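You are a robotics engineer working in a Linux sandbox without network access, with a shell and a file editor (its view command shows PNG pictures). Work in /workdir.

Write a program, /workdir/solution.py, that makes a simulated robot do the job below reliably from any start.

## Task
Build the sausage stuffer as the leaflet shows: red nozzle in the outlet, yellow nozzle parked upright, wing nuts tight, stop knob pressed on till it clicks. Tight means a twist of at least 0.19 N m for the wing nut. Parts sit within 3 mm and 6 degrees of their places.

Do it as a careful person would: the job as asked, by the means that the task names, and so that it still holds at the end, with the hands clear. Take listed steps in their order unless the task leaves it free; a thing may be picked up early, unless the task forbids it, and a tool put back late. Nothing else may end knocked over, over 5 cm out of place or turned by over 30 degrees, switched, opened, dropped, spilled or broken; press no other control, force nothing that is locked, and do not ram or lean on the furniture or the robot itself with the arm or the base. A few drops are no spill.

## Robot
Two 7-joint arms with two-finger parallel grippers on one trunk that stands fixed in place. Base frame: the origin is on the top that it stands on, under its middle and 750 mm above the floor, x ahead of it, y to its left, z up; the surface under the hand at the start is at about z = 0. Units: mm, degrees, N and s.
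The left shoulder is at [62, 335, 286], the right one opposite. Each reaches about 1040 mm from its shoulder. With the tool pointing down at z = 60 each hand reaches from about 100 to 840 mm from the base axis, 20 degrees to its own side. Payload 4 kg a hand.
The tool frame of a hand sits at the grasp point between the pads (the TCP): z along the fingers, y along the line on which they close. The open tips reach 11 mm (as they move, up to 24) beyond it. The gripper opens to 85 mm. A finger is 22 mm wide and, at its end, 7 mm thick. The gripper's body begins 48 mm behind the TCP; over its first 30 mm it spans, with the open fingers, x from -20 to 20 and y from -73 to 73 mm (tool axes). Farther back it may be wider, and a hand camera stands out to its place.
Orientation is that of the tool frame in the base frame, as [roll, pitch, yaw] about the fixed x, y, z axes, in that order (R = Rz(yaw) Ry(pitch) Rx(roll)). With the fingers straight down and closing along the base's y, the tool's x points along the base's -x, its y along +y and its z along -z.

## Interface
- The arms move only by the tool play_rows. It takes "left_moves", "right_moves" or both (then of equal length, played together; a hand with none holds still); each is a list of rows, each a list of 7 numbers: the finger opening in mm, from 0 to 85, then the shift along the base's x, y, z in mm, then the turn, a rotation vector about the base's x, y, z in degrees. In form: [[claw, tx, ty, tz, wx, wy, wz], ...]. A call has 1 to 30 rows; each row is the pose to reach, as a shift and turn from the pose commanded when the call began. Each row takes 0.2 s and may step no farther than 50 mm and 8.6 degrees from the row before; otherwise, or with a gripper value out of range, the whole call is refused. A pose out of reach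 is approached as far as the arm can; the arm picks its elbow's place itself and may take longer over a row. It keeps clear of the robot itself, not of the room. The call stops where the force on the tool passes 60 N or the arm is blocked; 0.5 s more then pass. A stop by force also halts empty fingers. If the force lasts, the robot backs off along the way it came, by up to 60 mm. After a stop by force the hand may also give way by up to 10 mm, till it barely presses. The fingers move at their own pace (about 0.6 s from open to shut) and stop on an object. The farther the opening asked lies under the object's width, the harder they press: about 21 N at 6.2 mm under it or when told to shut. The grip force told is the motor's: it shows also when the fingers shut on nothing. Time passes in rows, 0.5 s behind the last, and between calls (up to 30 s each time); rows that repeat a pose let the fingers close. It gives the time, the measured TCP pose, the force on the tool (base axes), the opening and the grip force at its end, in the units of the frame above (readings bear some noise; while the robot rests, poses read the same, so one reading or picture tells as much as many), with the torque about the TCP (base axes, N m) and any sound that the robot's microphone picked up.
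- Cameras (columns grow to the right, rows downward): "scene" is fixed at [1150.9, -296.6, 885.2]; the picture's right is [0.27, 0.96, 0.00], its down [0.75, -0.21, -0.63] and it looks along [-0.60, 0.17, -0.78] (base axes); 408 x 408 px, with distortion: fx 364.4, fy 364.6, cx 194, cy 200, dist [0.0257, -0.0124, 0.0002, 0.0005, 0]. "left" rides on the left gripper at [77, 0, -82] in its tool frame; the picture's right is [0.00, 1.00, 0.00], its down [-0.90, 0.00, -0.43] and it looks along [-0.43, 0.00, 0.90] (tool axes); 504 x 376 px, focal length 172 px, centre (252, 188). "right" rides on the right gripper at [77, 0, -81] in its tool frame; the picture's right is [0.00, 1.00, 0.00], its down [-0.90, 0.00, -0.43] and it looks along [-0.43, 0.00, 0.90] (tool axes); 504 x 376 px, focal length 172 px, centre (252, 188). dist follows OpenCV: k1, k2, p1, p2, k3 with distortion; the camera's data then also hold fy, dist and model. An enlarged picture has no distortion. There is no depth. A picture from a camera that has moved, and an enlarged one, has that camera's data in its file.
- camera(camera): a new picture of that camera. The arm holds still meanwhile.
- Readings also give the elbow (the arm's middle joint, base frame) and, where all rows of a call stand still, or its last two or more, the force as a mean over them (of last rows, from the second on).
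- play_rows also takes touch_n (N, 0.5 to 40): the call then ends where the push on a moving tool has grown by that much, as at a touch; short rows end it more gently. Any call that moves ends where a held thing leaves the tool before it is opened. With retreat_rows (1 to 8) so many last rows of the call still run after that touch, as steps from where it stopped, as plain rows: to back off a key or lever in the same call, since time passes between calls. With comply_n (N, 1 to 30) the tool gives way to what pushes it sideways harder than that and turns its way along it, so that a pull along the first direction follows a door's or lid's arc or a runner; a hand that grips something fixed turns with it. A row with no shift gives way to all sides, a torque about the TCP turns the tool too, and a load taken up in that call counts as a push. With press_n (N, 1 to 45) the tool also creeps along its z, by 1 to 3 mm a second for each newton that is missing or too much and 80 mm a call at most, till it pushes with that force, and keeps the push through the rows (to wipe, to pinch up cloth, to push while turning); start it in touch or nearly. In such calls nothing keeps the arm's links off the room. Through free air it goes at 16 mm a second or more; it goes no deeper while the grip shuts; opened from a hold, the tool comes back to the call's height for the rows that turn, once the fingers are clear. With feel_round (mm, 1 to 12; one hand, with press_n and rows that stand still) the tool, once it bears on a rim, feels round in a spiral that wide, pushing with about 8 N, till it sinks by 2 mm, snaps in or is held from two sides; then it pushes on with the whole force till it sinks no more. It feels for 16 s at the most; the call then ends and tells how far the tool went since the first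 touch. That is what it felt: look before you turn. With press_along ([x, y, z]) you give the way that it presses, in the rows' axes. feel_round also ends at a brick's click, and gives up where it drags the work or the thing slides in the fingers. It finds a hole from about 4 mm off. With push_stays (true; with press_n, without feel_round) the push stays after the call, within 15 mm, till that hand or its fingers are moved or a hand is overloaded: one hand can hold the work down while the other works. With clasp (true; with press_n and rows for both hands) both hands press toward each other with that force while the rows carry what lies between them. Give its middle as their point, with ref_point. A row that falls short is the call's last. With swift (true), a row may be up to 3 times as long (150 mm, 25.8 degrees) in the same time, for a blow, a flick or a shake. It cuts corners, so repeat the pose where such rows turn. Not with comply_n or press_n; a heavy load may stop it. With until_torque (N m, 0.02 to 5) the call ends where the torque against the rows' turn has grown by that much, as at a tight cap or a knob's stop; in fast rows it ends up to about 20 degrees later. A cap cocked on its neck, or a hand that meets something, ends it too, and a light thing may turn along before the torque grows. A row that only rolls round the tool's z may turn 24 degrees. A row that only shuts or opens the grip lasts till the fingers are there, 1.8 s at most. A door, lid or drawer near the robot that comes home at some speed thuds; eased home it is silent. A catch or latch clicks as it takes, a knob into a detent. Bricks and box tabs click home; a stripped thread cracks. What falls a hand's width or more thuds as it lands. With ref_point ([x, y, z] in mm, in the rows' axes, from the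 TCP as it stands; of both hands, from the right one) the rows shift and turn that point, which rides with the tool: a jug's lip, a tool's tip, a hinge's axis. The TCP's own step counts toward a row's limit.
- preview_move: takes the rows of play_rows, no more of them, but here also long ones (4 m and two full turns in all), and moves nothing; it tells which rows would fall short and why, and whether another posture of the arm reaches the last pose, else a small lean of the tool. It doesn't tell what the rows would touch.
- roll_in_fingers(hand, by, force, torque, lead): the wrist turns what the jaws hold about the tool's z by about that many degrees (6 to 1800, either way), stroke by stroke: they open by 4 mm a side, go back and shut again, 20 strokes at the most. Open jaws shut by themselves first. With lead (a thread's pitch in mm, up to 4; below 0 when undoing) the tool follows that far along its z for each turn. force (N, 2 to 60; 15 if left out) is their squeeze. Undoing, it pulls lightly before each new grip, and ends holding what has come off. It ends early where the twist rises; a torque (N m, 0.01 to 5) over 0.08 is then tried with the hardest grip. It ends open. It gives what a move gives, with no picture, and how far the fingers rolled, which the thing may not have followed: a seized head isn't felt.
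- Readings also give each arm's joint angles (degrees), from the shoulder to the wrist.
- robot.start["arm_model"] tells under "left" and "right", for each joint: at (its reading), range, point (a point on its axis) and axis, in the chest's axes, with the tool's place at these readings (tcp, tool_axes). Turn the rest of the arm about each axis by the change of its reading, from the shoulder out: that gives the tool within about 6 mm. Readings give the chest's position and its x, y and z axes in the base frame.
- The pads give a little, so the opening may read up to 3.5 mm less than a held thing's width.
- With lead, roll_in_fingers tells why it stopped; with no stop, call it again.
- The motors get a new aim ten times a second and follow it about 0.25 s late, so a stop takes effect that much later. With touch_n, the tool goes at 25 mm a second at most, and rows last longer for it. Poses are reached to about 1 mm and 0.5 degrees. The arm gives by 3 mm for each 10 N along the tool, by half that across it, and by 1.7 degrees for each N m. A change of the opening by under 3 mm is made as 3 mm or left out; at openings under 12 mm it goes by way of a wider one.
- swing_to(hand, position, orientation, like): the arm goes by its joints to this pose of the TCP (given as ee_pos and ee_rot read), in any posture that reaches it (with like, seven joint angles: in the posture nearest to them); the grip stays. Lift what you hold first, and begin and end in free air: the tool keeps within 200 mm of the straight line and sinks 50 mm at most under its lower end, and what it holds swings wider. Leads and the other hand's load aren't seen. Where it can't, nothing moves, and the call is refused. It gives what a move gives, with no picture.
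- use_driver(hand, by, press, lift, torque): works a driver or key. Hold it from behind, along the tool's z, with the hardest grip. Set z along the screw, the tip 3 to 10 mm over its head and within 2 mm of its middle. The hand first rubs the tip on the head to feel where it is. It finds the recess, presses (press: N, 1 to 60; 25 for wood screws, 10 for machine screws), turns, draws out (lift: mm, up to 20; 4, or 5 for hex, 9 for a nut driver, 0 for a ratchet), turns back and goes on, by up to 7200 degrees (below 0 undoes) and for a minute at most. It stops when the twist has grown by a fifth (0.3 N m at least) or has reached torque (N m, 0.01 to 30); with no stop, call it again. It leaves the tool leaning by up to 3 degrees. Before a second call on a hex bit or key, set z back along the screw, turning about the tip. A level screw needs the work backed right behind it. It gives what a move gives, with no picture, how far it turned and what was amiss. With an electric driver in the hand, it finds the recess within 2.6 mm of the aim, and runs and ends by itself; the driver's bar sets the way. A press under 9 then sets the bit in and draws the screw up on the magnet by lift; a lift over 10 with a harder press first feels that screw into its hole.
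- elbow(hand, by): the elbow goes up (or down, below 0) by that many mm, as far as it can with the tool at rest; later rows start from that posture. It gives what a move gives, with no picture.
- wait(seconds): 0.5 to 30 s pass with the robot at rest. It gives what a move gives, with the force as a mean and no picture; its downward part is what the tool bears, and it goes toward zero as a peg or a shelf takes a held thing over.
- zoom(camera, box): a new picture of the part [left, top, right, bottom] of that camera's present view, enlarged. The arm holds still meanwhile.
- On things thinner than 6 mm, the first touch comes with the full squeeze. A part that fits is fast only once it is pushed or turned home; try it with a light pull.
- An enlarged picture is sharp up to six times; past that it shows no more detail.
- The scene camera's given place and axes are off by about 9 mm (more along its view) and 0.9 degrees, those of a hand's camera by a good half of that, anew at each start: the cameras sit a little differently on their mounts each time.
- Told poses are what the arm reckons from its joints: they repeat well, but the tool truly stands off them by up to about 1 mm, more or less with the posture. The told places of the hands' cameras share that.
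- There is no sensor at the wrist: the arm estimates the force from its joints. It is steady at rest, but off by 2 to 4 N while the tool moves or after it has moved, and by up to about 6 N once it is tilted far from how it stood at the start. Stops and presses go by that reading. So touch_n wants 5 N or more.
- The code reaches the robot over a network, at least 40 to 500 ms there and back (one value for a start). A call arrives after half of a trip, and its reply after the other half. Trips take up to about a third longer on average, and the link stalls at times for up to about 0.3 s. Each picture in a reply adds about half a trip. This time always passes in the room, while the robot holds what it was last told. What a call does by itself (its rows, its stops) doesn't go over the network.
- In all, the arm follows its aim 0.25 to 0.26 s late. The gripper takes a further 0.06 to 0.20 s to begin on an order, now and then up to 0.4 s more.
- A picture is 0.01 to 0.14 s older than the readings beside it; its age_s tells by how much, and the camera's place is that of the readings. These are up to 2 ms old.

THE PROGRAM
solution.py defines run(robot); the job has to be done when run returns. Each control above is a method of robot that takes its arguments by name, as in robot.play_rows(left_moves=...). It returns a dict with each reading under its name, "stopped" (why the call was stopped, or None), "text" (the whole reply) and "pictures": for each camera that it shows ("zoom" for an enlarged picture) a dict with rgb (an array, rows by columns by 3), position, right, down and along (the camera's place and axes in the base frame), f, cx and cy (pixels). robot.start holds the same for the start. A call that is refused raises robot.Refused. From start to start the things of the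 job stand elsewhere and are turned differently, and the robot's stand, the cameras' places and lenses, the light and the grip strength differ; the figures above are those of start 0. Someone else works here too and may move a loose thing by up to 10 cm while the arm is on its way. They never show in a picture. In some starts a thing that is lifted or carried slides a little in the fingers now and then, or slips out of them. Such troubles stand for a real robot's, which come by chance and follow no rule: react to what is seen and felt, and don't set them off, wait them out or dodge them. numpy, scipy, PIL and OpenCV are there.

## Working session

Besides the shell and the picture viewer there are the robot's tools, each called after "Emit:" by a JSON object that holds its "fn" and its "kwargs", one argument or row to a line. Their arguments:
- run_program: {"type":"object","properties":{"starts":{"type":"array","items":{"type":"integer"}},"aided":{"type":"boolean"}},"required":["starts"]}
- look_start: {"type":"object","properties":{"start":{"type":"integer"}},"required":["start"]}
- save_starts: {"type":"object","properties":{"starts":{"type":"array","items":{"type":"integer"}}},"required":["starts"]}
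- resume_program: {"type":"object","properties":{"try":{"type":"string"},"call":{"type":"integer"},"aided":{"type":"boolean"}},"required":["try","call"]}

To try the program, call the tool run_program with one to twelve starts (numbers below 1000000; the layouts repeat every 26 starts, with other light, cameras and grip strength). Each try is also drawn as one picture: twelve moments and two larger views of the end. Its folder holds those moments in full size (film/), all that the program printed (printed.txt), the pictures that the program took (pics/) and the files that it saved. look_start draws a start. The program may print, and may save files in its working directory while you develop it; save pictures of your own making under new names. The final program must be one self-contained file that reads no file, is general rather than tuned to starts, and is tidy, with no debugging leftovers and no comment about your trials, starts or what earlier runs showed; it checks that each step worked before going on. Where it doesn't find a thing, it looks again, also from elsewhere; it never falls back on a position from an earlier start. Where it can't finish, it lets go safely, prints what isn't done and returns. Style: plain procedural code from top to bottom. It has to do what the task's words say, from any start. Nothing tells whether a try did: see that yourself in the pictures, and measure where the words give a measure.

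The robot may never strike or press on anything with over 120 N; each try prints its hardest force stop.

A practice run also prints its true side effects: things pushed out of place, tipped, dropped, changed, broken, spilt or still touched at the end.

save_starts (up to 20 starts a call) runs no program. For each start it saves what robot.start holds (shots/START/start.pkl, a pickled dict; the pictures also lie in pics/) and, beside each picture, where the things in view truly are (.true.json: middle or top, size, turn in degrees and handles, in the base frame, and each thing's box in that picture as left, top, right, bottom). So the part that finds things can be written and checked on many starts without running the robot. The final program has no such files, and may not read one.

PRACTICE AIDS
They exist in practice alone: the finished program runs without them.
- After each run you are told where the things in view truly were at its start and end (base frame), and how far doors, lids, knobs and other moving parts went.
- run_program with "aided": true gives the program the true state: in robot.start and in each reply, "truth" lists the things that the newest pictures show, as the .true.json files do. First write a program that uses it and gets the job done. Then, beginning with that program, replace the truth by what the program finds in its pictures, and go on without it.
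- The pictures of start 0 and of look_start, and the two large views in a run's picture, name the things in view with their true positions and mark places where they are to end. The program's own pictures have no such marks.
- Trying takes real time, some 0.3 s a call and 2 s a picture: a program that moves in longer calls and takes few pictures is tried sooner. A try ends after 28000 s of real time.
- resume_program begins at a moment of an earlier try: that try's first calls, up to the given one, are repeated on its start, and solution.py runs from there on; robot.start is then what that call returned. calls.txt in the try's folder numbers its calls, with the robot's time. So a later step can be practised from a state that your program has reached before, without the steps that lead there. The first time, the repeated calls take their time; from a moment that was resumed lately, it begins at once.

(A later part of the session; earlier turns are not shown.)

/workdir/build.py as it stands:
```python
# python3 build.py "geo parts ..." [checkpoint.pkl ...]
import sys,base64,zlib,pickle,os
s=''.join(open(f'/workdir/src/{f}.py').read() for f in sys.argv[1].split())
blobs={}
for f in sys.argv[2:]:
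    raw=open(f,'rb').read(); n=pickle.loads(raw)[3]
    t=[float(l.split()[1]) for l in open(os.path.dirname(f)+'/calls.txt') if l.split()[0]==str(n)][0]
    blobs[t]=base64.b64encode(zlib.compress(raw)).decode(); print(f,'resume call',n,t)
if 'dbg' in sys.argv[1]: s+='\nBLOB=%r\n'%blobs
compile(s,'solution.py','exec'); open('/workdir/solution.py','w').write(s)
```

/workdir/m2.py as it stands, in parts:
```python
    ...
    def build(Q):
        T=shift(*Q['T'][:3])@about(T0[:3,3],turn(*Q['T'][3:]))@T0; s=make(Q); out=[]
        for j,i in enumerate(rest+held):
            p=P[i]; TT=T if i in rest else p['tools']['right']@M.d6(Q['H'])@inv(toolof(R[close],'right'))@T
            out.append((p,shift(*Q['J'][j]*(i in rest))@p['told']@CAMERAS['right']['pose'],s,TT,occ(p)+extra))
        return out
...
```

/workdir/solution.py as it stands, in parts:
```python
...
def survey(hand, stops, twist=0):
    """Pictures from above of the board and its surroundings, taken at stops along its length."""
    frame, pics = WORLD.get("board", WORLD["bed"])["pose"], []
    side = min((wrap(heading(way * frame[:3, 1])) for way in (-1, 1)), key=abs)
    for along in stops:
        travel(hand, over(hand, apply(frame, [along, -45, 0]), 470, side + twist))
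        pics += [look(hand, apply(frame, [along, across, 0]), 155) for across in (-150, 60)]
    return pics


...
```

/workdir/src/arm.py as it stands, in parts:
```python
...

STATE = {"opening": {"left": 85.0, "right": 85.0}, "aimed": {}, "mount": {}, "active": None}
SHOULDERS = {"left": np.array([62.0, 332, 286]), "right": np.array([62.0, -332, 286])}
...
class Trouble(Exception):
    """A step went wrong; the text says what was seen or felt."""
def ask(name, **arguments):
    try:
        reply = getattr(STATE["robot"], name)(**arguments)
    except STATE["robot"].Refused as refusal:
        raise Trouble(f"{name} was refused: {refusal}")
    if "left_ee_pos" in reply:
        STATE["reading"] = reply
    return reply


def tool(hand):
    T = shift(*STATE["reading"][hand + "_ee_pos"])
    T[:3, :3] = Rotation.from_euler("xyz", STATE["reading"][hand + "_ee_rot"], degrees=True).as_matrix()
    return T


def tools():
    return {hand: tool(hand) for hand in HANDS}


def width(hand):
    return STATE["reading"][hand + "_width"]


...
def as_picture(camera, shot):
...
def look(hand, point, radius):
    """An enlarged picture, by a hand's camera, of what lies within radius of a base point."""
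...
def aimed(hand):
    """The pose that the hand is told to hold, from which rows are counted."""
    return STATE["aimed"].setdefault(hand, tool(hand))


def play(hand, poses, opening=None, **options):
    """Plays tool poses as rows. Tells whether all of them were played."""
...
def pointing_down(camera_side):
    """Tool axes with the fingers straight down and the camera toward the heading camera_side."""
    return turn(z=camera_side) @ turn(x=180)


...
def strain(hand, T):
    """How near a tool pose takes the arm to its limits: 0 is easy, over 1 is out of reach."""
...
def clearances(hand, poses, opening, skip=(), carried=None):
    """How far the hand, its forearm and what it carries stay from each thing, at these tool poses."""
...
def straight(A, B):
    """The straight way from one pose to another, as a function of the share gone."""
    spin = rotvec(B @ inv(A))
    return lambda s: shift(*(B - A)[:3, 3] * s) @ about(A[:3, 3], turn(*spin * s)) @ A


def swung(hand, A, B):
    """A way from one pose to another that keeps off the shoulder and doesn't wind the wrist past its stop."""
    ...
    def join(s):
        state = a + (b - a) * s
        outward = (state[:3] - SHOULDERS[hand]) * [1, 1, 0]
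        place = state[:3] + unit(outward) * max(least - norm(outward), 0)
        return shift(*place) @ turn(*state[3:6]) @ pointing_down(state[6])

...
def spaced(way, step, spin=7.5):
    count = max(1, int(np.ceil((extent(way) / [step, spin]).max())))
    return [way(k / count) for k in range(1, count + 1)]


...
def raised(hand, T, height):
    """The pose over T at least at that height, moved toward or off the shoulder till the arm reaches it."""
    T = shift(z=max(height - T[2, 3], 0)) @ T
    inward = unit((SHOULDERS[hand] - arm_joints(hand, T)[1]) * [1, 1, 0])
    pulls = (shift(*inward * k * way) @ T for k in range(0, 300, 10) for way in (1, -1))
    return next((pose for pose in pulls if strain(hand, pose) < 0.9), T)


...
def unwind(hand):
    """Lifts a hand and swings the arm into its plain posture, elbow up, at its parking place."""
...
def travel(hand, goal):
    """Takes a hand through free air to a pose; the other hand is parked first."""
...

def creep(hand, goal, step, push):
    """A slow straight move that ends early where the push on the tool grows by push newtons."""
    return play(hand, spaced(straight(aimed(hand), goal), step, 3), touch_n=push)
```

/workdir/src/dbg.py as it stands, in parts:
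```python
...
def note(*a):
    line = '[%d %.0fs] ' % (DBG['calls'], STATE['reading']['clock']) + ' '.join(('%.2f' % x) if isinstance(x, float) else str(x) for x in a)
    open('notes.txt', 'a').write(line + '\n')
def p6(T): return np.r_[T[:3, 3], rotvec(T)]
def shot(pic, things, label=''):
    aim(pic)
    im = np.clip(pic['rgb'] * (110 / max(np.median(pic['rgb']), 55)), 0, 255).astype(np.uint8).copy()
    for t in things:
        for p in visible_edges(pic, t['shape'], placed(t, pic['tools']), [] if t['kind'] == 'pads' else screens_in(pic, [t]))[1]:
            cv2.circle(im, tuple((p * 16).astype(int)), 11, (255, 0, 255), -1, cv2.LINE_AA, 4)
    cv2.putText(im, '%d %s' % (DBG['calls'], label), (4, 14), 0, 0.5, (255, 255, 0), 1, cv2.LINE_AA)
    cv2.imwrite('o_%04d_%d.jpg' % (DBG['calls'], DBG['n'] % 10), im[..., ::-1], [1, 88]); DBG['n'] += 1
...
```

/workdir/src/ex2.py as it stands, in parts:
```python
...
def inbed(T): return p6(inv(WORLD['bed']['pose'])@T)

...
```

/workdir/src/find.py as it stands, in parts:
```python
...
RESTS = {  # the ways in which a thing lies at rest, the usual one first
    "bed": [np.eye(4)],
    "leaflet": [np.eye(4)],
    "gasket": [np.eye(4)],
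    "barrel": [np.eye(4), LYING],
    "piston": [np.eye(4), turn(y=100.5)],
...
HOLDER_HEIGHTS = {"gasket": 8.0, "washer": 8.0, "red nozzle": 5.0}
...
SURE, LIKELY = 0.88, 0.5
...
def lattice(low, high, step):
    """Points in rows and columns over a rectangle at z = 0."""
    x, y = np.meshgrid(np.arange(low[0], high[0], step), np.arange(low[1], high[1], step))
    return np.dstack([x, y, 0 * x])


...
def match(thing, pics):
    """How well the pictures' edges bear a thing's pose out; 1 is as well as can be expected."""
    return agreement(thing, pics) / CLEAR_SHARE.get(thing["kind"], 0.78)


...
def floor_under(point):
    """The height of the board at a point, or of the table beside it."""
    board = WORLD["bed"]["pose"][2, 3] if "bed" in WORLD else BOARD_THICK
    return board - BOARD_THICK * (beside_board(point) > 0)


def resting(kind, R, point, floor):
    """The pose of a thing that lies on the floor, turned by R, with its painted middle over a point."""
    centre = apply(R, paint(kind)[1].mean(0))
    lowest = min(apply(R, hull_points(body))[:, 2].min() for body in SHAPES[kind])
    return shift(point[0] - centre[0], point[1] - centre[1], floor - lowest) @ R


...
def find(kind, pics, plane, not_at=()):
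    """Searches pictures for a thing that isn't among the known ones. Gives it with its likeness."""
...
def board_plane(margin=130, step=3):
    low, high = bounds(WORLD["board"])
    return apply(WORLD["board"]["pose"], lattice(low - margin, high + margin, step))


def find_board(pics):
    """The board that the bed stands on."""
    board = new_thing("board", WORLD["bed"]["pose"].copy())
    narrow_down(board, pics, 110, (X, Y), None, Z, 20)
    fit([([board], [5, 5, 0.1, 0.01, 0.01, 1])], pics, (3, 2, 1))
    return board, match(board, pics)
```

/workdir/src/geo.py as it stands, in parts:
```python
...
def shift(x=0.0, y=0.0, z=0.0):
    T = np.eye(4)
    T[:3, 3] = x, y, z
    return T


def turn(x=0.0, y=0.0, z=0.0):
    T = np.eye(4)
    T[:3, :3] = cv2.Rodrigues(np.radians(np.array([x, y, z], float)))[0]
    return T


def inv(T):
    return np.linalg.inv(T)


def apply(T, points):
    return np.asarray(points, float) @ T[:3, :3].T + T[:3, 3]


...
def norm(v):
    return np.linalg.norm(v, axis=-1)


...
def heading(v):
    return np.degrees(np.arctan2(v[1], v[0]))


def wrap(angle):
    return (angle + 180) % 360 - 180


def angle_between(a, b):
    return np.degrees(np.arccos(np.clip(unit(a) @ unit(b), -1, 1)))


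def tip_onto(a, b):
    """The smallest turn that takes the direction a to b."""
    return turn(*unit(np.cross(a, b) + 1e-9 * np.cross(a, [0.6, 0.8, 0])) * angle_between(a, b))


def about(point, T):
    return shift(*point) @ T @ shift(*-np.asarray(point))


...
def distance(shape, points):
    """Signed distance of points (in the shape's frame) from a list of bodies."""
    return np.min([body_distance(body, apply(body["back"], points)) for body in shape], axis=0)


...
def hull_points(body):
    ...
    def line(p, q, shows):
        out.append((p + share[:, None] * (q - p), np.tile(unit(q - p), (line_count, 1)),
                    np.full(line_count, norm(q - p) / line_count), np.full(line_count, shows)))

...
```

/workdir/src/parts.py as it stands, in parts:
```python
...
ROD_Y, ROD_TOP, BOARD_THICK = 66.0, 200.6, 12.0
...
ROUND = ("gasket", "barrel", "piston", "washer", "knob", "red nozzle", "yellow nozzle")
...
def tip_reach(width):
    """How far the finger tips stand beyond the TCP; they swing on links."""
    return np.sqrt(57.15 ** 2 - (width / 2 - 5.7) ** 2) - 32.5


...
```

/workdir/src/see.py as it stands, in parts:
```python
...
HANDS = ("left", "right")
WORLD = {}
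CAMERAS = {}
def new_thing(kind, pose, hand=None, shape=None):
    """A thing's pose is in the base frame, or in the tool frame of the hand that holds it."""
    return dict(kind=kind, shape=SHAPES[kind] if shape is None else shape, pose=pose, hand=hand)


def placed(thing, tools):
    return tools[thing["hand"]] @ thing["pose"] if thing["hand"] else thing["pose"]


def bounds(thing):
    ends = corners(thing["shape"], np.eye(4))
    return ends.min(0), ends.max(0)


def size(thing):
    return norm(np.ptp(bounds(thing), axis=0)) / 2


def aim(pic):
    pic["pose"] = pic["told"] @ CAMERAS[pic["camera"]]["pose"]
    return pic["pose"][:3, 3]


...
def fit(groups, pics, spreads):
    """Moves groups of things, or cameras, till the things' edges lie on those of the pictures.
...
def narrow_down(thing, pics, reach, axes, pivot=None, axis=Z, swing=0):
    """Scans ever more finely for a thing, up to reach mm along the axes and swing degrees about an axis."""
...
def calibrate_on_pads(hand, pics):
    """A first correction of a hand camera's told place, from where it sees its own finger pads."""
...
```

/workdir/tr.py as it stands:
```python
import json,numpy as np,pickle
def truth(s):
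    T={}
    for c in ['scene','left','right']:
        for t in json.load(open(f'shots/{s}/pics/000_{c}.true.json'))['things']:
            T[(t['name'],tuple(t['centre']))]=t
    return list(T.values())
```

```bash
cd /workdir
python3 - <<'E'
s=open('build.py').read()
s=s.replace("compile(s,","if 'dbg' not in sys.argv[1]: s=''.join(l for l in s.splitlines(True) if not l.rstrip().endswith('# dev'))\ncompile(s,")
open('build.py','w').write(s)
s=open('src/arm.py').read()
s=s.replace('''"mount": {}, "active": None}''','''"mount": {}, "active": None, "heard": []}''')
s=s.replace('''        STATE["reading"] = reply
''','''        STATE["reading"] = reply
    STATE["heard"] += [line for line in reply["text"].splitlines() if line.startswith("heard")]
''')
i=s.index('def creep(')
s=s[:i]+'''def creep(hand, goal, step, push):
    """A slow straight move that ends early where the push on the tool grows by push newtons. Tells whether it arrived."""
    for _ in range(4):
        before = tool(hand)
        if play(hand, spaced(straight(aimed(hand), goal), step, 3), touch_n=push):
            return True
        if norm((tool(hand) - before)[:3, 3]) < 0.6:
            break
    return False
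'''
open('src/arm.py','w').write(s)
E
cat > src/grip.py <<'E'


# ---------------------------------------------------------------- choosing grips

SPINS = [turn(z=angle) for angle in range(0, 360, 15)]
HALF_TURNS = [np.eye(4), turn(z=180)]
LEANS = (0, 15, 30, 45, 60)
BOTH_WAYS = (0, 15, -15, 30, -30, 45, -45)


def grips(point, approach, closing, span, bite, tilts=(0,), spare=14, cost=0.0):
    """Grips that pinch span mm at a point of a part, the tips going bite mm past it, tilted about the closing line."""
    frame = shift(*point)
    frame[:3, :3] = np.column_stack([np.cross(closing, approach), closing, approach])
    return [dict(pose=frame @ turn(y=tilt) @ shift(z=bite - tip_reach(span)) @ flip, span=span,
                 opening=min(span + spare, 85), cost=cost + abs(tilt) / 25)
            for tilt in tilts for flip in HALF_TURNS]


GRIPS = {  # those with which a part can go to its place
    "gasket": grips((0, 40, 3), -Z, Y, 6, 2.4, (0,), 18),
    "barrel": grips((0, 0, 105), -Z, Y, 80, 10, LEANS),
    "piston": grips((0, 0, 170), -Z, Y, 11.8, 13, LEANS, 22),
    "head": grips((0, 0, 40), -Z, Y, 42, 12, BOTH_WAYS),
    "washer": grips((0, 0, 2), -Z, Y, 23, 4.5) + grips((0, 0, 2), -Z, Y, 23, 1.6, cost=3),
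    "nut": grips((0, 0, 6), -Z, X, 18, 4.5),
    "knob": grips((0, 0, 12), -Z, Y, 26, 4, LEANS),
    "crank": [grip for roll in (0, 12, -12, 180, 168, 192) for grip in grips(
        (0, 0, 10), apply(turn(z=roll), Y), apply(turn(z=roll), X), 26, 5.5, (0, 15, -15, 30, -30), 12, (roll % 180 > 0) / 3)],
    "red nozzle": grips((0, 0, 62), -X, Y, 20.4, 7, BOTH_WAYS),
    "fork": grips((0, 0, 60), -Z, Y, 26, 9, BOTH_WAYS),
    "yellow nozzle": grips((0, 0, 102), -Z, Y, 13, 12, LEANS, 20),
}
SPARE_GRIPS = {  # further ones, to fetch a part nearer or to stand it up
    "gasket": grips((0, 40, 3), -Z, Y, 6, -1, (15, -15, 30, -30), 18),
    "barrel": grips((0, 0, 70), -Z, Y, 80, 8, (45, 60, 90)) + grips((0, 39, 110), -Z, Y, 2.4, 12, BOTH_WAYS, 22, 1),
    "piston": grips((0, 0, 80), -Z, Y, 11.8, 9, (45, 60, 75, 100), 22),
    "head": grips((0, 0, 11), X, Y, 42, 0, ()),
    "washer": grips((0, 0, 2), -Z, Y, 23, 0, (15, 30)),
    "nut": grips((0, 0, 7), -Z, X, 18, 3, (15, -15, 30, -30, 45, -45, 60, -60))
    + [grip for roll in (22, -22) for grip in grips((0, 0, 12.5), -Z, apply(turn(z=roll), Y), 36.7, 3.5, (45, -45), 12, 1)
       + grips((0, 0, 15), -Z, apply(turn(z=roll), Y), 36.7, 8.3, (90, -90), 12, 1)],
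    "knob": grips((0, 0, 12), -Z, Y, 26, 4, (90, 135)),
    "crank": [grip for side in (Y, -Y) for grip in grips((50, 0, 26), side, Z, 5.5, 5, BOTH_WAYS, 16, 1)],
    "red nozzle": [],
    "fork": grips((0, 0, 35), -Z, Y, 48, 1.5, (90, -90)),
    "yellow nozzle": grips((0, 0, 72), -Z, Y, 13, 5, (45, 60, 75, 97), 20),
}


def symmetries(kind):
    return SPINS if kind in ROUND else HALF_TURNS if kind in ("nut", "fork") else [np.eye(4)]


def middle(thing):
    return apply(placed(thing, tools()), np.mean(bounds(thing), axis=0))


def spun_like(T, side):
    """The pose T, spun about its own z till its x comes as near as it can to the direction side."""
    return T @ turn(z=heading(side @ T[:3, :2]))


def pose_cost(hand, poses, opening, skip=()):
    """How unwelcome a set of tool poses is: for strain, lean and things nearby. None where they can't be taken."""
    lean = angle_between(poses[0][:3, 2], -Z)
    worst = max(strain(hand, T) for T in poses) if lean < 66 else 2
    if worst > 1:
        return None
    room = clearances(hand, poses, opening, skip)
    if room.min() < 0:
        return None
    return 2 * worst ** 2 + (lean / 35) ** 2 + 2 * np.exp(-room / 5).sum()


def best_of(options):
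    return min((option for option in options if option[0] is not None), key=lambda option: option[0], default=None)


def best_pick(hand, thing, grip):
    """The cost of taking a thing with a grip, and the thing's pose (spun by its symmetry) that it is best taken at."""
    base = spun_like(thing["pose"], Z) if thing["kind"] in ROUND else thing["pose"]
    poses = [base @ spin for spin in symmetries(thing["kind"])]
    return best_of((pose_cost(hand, [T @ grip["pose"] @ shift(z=back) for back in (0, -20, -45)], grip["opening"]), T)
                   for T in poses)


def best_put(hand, thing, grip, goals, back):
    """The cost of setting a thing down with a grip, coming from back, and the best of the (cost, pose) goals for that."""
    costs = [pose_cost(hand, [shift(*back * s) @ T @ grip["pose"] for s in (0, 0.5, 1)], grip["span"] + 8, [thing])
             for _, T in goals]
    return best_of((cost + extra, T) for cost, (extra, T) in zip(costs, goals) if cost is not None)


def choose(thing, allowed, goals, back):
    """The hand, grip and pick pose with which a thing is best taken to one of the goals; None if there is none."""
    best = None
    for grip, hand in product(sorted(allowed, key=lambda grip: grip["cost"]), HANDS):
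        cost = grip["cost"] + (0.3 if STATE["active"] not in (None, hand) else 0)
        if best and cost > best["cost"] - 0.5:
            continue
        pick = best_pick(hand, thing, grip)
        put = pick and best_put(hand, thing, grip, goals, back)
        if put and (not best or cost + pick[0] + put[0] < best["cost"]):
            best = dict(cost=cost + pick[0] + put[0], hand=hand, grip=grip, pick=pick[1])
    return best


def free_spots(thing):
    """Up to three places on the board where a thing can be set down, within easy reach of both hands."""
    radius = min(size(thing), 60)
    places = board_plane(-radius, 25).reshape(-1, 3)
    room = np.min([distance(other["shape"], apply(inv(other["pose"]), places + height * Z)) for height in (8, 70)
                   for other in WORLD.values() if other is not thing and other["kind"] != "board"], axis=0) - radius
    reach = np.max([abs(norm((places - SHOULDERS[hand])[:, :2]) - 480) for hand in HANDS], axis=0)
    cost = np.where(room > 12, reach / 60 + 6 * np.exp(-room / 25), np.inf)
    spots = []
    while len(spots) < 3 and np.isfinite(cost.min()):
        spots.append(places[np.argmin(cost)])
        cost[norm(places - spots[-1]) < 90] = np.inf
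    return spots


def resting_goals(thing, R):
    """Goals that have a thing at rest on a free spot, turned by R and then to any side."""
    kind = thing["kind"]
    return [(k / 4, resting(kind, spin @ R, spot, floor_under(spot)))
            for k, spot in enumerate(free_spots(thing)) for spin in SPINS[::2]]
E
cat > src/scene.py <<'E'


# ---------------------------------------------------------------- getting to know the scene

PARTS = ("head", "barrel", "piston", "crank", "red nozzle", "yellow nozzle", "gasket", "fork",
         "washer 1", "washer 2", "knob", "nut 1", "nut 2")


def kind_of(name):
    return name.rstrip(" 12")


def wake(robot):
    STATE["robot"], STATE["reading"] = robot, robot.start
    for hand in HANDS:
        CAMERAS[hand] = dict(shape=[], pose=np.eye(4))
        pic = as_picture(hand, robot.start["pictures"][hand])
        STATE["mount"][hand] = inv(tool(hand)) @ pic["told"], pic["f"], pic["centre"], np.array(pic["rgb"].shape[1::-1])
    for hand in HANDS:
        unwind(hand)


def over(hand, point, height, side):
    """A tool pose whose camera, on the side given as a heading, looks down on a point from about that height."""
    return raised(hand, shift(*point) @ pointing_down(side) @ shift(0.1 * height - 77, 0, 82 - height), 0)


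def nearer_hand(point):
    return min(HANDS, key=lambda hand: norm((point - SHOULDERS[hand])[:2]) - 100 * (hand == STATE["active"]))


def view_pads(hand):
    pics = [look(hand, apply(tool(hand), [0, side * (width(hand) / 2 + 4), -6]), 30) for side in (-1, 1)]
    return pics, calibrate_on_pads(hand, pics)


def find_bed(hand):
    plane = lattice((120, -650), (950, 650), 6) + BOARD_THICK * Z
    for point in ((450, 0, 0), (450, 280, 0), (400, -180, 0), (620, 100, 0)):
        travel(hand, over(hand, point, 500, -20))
        bed, sure = find("bed", [look(hand, point, 320)], plane)
        if sure > LIKELY:
            WORLD["bed"] = dict(bed, seat=np.eye(4))
            return
    raise Trouble("the stuffer's bed was not found")


def calibrate(hand, pad_pics, pads):
    """Sets a hand's camera right by its own pads and by the bed seen from two sides."""
    bed, pics = WORLD["bed"], []
    centre = apply(bed["pose"], [15, 0, 60])
    for side in (-35, 35):
        travel(hand, raised(hand, shift(*bed["pose"][:3, 3]) @ pointing_down(heading(centre - SHOULDERS[hand]) + side), 345))
        pics.append(look(hand, centre, 120))
    narrow_down(bed, pics, 16, (X, Y), None, Z, 8)
    fit([([bed], [5, 5, 2, 0.05, 0.05, 2]), ([CAMERAS[hand]], [1, 1, 1, 0.5, 0.5, 0.5]), ([pads], [0.05] * 6)],
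        pad_pics + pics, (3, 2, 1, 0.5, 0.25, 0.15))
    bed["pose"] = shift(*bed["pose"][:3, 3]) @ turn(z=heading(bed["pose"][:3, 0]))
    note(hand, 'cam', p6(CAMERAS[hand]['pose']), 'bed', p6(bed['pose']), match(bed, pics), match(pads, pad_pics))  # dev
    if match(bed, pics) < LIKELY:
        raise Trouble(f"the {hand} camera does not show the bed where it was found")


def survey(hand, stops, twist=0):
    """Close and wide pictures from above of the board and its surroundings, taken at stops along its length."""
    frame, close, wide = WORLD.get("board", WORLD["bed"])["pose"], [], []
    side = min((wrap(heading(way * frame[:3, 1])) for way in (-1, 1)), key=abs)
    for along in stops:
        if nearer_hand(apply(frame, [along, 0, 0])) == hand:
            travel(hand, over(hand, apply(frame, [along, -45, 0]), 470, side + twist))
            close += [look(hand, apply(frame, [along, across, 0]), 155) for across in (-150, 60)]
            wide.append(look(hand, frame[:3, 3], 2000))
    return close, wide


def find_parts(pics, least):
    """Adds to the known things those missing parts that the pictures show."""
    for name in PARTS:
        if name not in WORLD:
            thing, sure = find(kind_of(name), pics, board_plane(), STATE["not at"].get(kind_of(name), []))
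            note('found', name, sure, inbed(thing['pose']))  # dev
            if sure > least:
                WORLD[name] = thing


def explore():
    """Sets both cameras right and finds the bed, the board, the leaflet and the parts."""
    close, wide, stops = [], [], {-360, -180, 0, 180, 360}
    for hand in HANDS:
        travel(hand, over(hand, (450, 0, 0), 500, -20 if hand == "left" else 20))
        pads = view_pads(hand)
        if "bed" not in WORLD:
            find_bed(hand)
        calibrate(hand, *pads)
        mine = [along for along in stops if nearer_hand(apply(WORLD["bed"]["pose"], [along, 0, 0])) == hand or hand == "right"]
        stops -= set(mine)
        more = survey(hand, sorted(mine, key=abs))
        close, wide = close + more[0], wide + more[1]
    board, sure = find_board(wide)
    if sure < LIKELY:
        raise Trouble("the board was not found")
    WORLD["board"], WORLD["holders"] = board, new_thing("holders", board["pose"])
    leaflet, sure = find("leaflet", wide, board_plane(400, 10))
    note('leaflet', sure, inbed(leaflet['pose']))  # dev
    if sure > LIKELY:
        WORLD["leaflet"] = leaflet
    find_parts(close, LIKELY)
    for pic in close: shot(pic, [WORLD[n] for n in PARTS if n in WORLD], 'survey')  # dev


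def search(name):
    """Looks for a part round where it was last seen, and then all over the board, from ever other sides."""
    last = STATE["last seen"].pop(name, None)
    pics = []
    for twist in (-30, 30) if last is not None else ():
        point, hand = last * [1, 1, 0], nearer_hand(last)
        travel(hand, over(hand, point, 440, heading(point - SHOULDERS[hand]) + twist))
        pics += [look(hand, point, 170)]
    if pics:
        find_parts(pics, 0.62)
        for pic in pics: shot(pic, [WORLD[n] for n in PARTS if n in WORLD], 'search')  # dev
    for twist, stops in ((0, (-360, -180, 0, 180, 360)), (55, (-430, -270, -90, 90, 270, 430)), (-55, (-400, -200, 0, 200, 400))):
        if name not in WORLD:
            shares = {hand: [along for along in stops if nearer_hand(apply(WORLD["board"]["pose"], [along, 0, 0])) == hand]
                      for hand in HANDS}
            pics = [pic for hand in HANDS for pic in survey(hand, shares[hand], twist)[0]]
            find_parts(pics, LIKELY if twist >= 0 else 0.4)
    if name not in WORLD:
        raise Trouble("it is nowhere to be seen")


def forget(name):
    STATE["last seen"][name] = middle(WORLD[name])
    del WORLD[name]


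# ---------------------------------------------------------------- close looks

def best_fit(thing, pics, options):
    """Keeps that of some (bonus, pose) options which the pictures bear out best. Gives its match."""
    scored = []
    for bonus, thing["pose"] in options:
        scored.append((match(thing, pics) + bonus, bonus, thing["pose"]))
    score, bonus, thing["pose"] = max(scored, key=lambda option: option[0])
    return score - bonus


def at_rest(thing, eye):
    """The poses, seen alike from the eye, in which a thing lies on the floor or its holder."""
    kind, T = thing["kind"], thing["pose"]
    centre, up, usual = middle(thing), T[2, :3], RESTS[kind][0][2, :3]
    if kind in ROUND:
        usual = apply(turn(z=heading(up) - heading(usual)), usual)
    if angle_between(up, usual) < 6 and kind != "fork":
        T = about(centre, tip_onto(T[:3, :3] @ usual, Z)) @ T
    lowest = min(apply(T, hull_points(body))[:, 2].min() for body in thing["shape"])
    ray = (eye - centre) / (eye - centre)[2]
    floors = {floor_under(centre), floor_under(centre) + HOLDER_HEIGHTS.get(kind, 0)}
    return [shift(*ray * (floor - lowest)) @ T for floor in floors if abs(floor - lowest) < 14]


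def settle(thing, pics, reach):
    """Fits a thing that lies about to close pictures of it. Gives the match."""
    options = []
    for bonus, thing["pose"] in [(0.0, thing["pose"])] + [(0.05, T) for T in at_rest(thing, aim(pics[0]))]:
        narrow_down(thing, pics, reach, (X, Y), middle(thing), Z, reach)
        fit([([thing], [1.5, 1.5, 0.5, 0.6, 0.6, 3])], pics, (0.6, 0.35, 0.2))
        options.append((bonus, thing["pose"]))
    if best_fit(thing, pics, options) < 1:
        fit([([thing], [3, 3, 3, 8, 8, 8])], pics, (1.5, 1, 0.7, 0.5, 0.3, 0.2))
        options.append((-0.08, thing["pose"]))
    return best_fit(thing, pics, options)


def settle_held(thing, pics):
    """Fits the pose of a thing in the fingers, where it may have slid or swung. Gives the match."""
    start, sigma = thing["pose"], [0.6, 0.4, 0.6, 0.8, 1.5, 0.8]
    fit([([thing], sigma)], pics, (0.8, 0.5, 0.3, 0.2))
    options = [(0.06, thing["pose"])]
    for reach, swing in ((4, 5), (14, 25)):
        if best_fit(thing, pics, options) < (1.05 if reach < 5 else 0.8):
            thing["pose"] = start
            narrow_down(thing, pics, reach, (X, Z), 12 * Z, Y, swing)
            fit([([thing], np.multiply(sigma, 3))], pics, (0.5, 0.3, 0.2, 0.2))
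            options.append((0.0, thing["pose"]))
    return best_fit(thing, pics, options)


def assembly():
    return [WORLD["bed"]] + [thing for thing in WORLD.values() if "seat" in thing and thing["kind"] != "bed"]


def follow_bed():
    for thing in assembly():
        thing["pose"] = WORLD["bed"]["pose"] @ thing["seat"]


def check_bed(hand):
    """Fits the bed, with all that is on it, to a new picture; where it has moved, it is searched for."""
    bed = WORLD["bed"]
    follow_bed()
    start, centre = bed["pose"], apply(bed["pose"], [15, 0, 90])
    pics = [look(hand, centre, 130)]
    fit([(assembly(), [1.2, 1.2, 0.6, 0.01, 0.01, 0.6])], pics, (1.5, 0.8, 0.4, 0.25))
    if match(bed, pics) < 0.6:
        options = [(0.05, bed["pose"])]
        pics.append(look(hand, centre, 260))
        for reach, swing in ((10, 8), (110, 35)):
            whole = new_thing("bed", start, shape=bed["shape"])
            others = {name: WORLD.pop(name) for name in list(WORLD) if "seat" in WORLD[name]}
            narrow_down(whole, pics, reach, (X, Y), None, Z, swing)
            WORLD.update(others)
            bed["pose"] = whole["pose"]
            follow_bed()
            fit([(assembly(), [1.2, 1.2, 0.6, 0.01, 0.01, 0.6])], pics, (0.8, 0.4, 0.25))
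            options.append((0.0, bed["pose"]))
        best_fit(bed, pics, options)
        follow_bed()
    note('bed', p6(inv(start) @ bed['pose']), match(bed, pics))  # dev
    if match(bed, pics) < 0.6: shot(pics[0], assembly(), 'bed')  # dev
    if match(bed, pics) < 0.3:
        bed["pose"] = start
        follow_bed()
        raise Trouble("the bed does not show where it stood")
E
python3 - <<'E'
s=open('/workdir/src/scene.py').read()
s=s.replace('''        if nearer_hand(apply(frame, [along, 0, 0])) == hand:
            travel(hand, over(hand, apply(frame, [along, -45, 0]), 470, side + twist))
            close += [look(hand, apply(frame, [along, across, 0]), 155) for across in (-150, 60)]
            wide.append(look(hand, frame[:3, 3], 2000))
''','''        travel(hand, over(hand, apply(frame, [along, -45, 0]), 470, side + twist))
        close += [look(hand, apply(frame, [along, across, 0]), 155) for across in (-150, 60)]
        wide.append(look(hand, frame[:3, 3], 2000))
''')
open('/workdir/src/scene.py','w').write(s)
s=open('/workdir/src/arm.py').read()
s=s.replace('''"active": None, "heard": []}''','''"active": None, "heard": [],
         "last seen": {}, "not at": {}}''')
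open('/workdir/src/arm.py','w').write(s)
s=open('/workdir/src/grip.py').read()
s=s.replace('''grips((0, 0, 11), X, Y, 42, 0, ())''','[]')
open('/workdir/src/grip.py','w').write(s)
E
```

```text
(no output)
```

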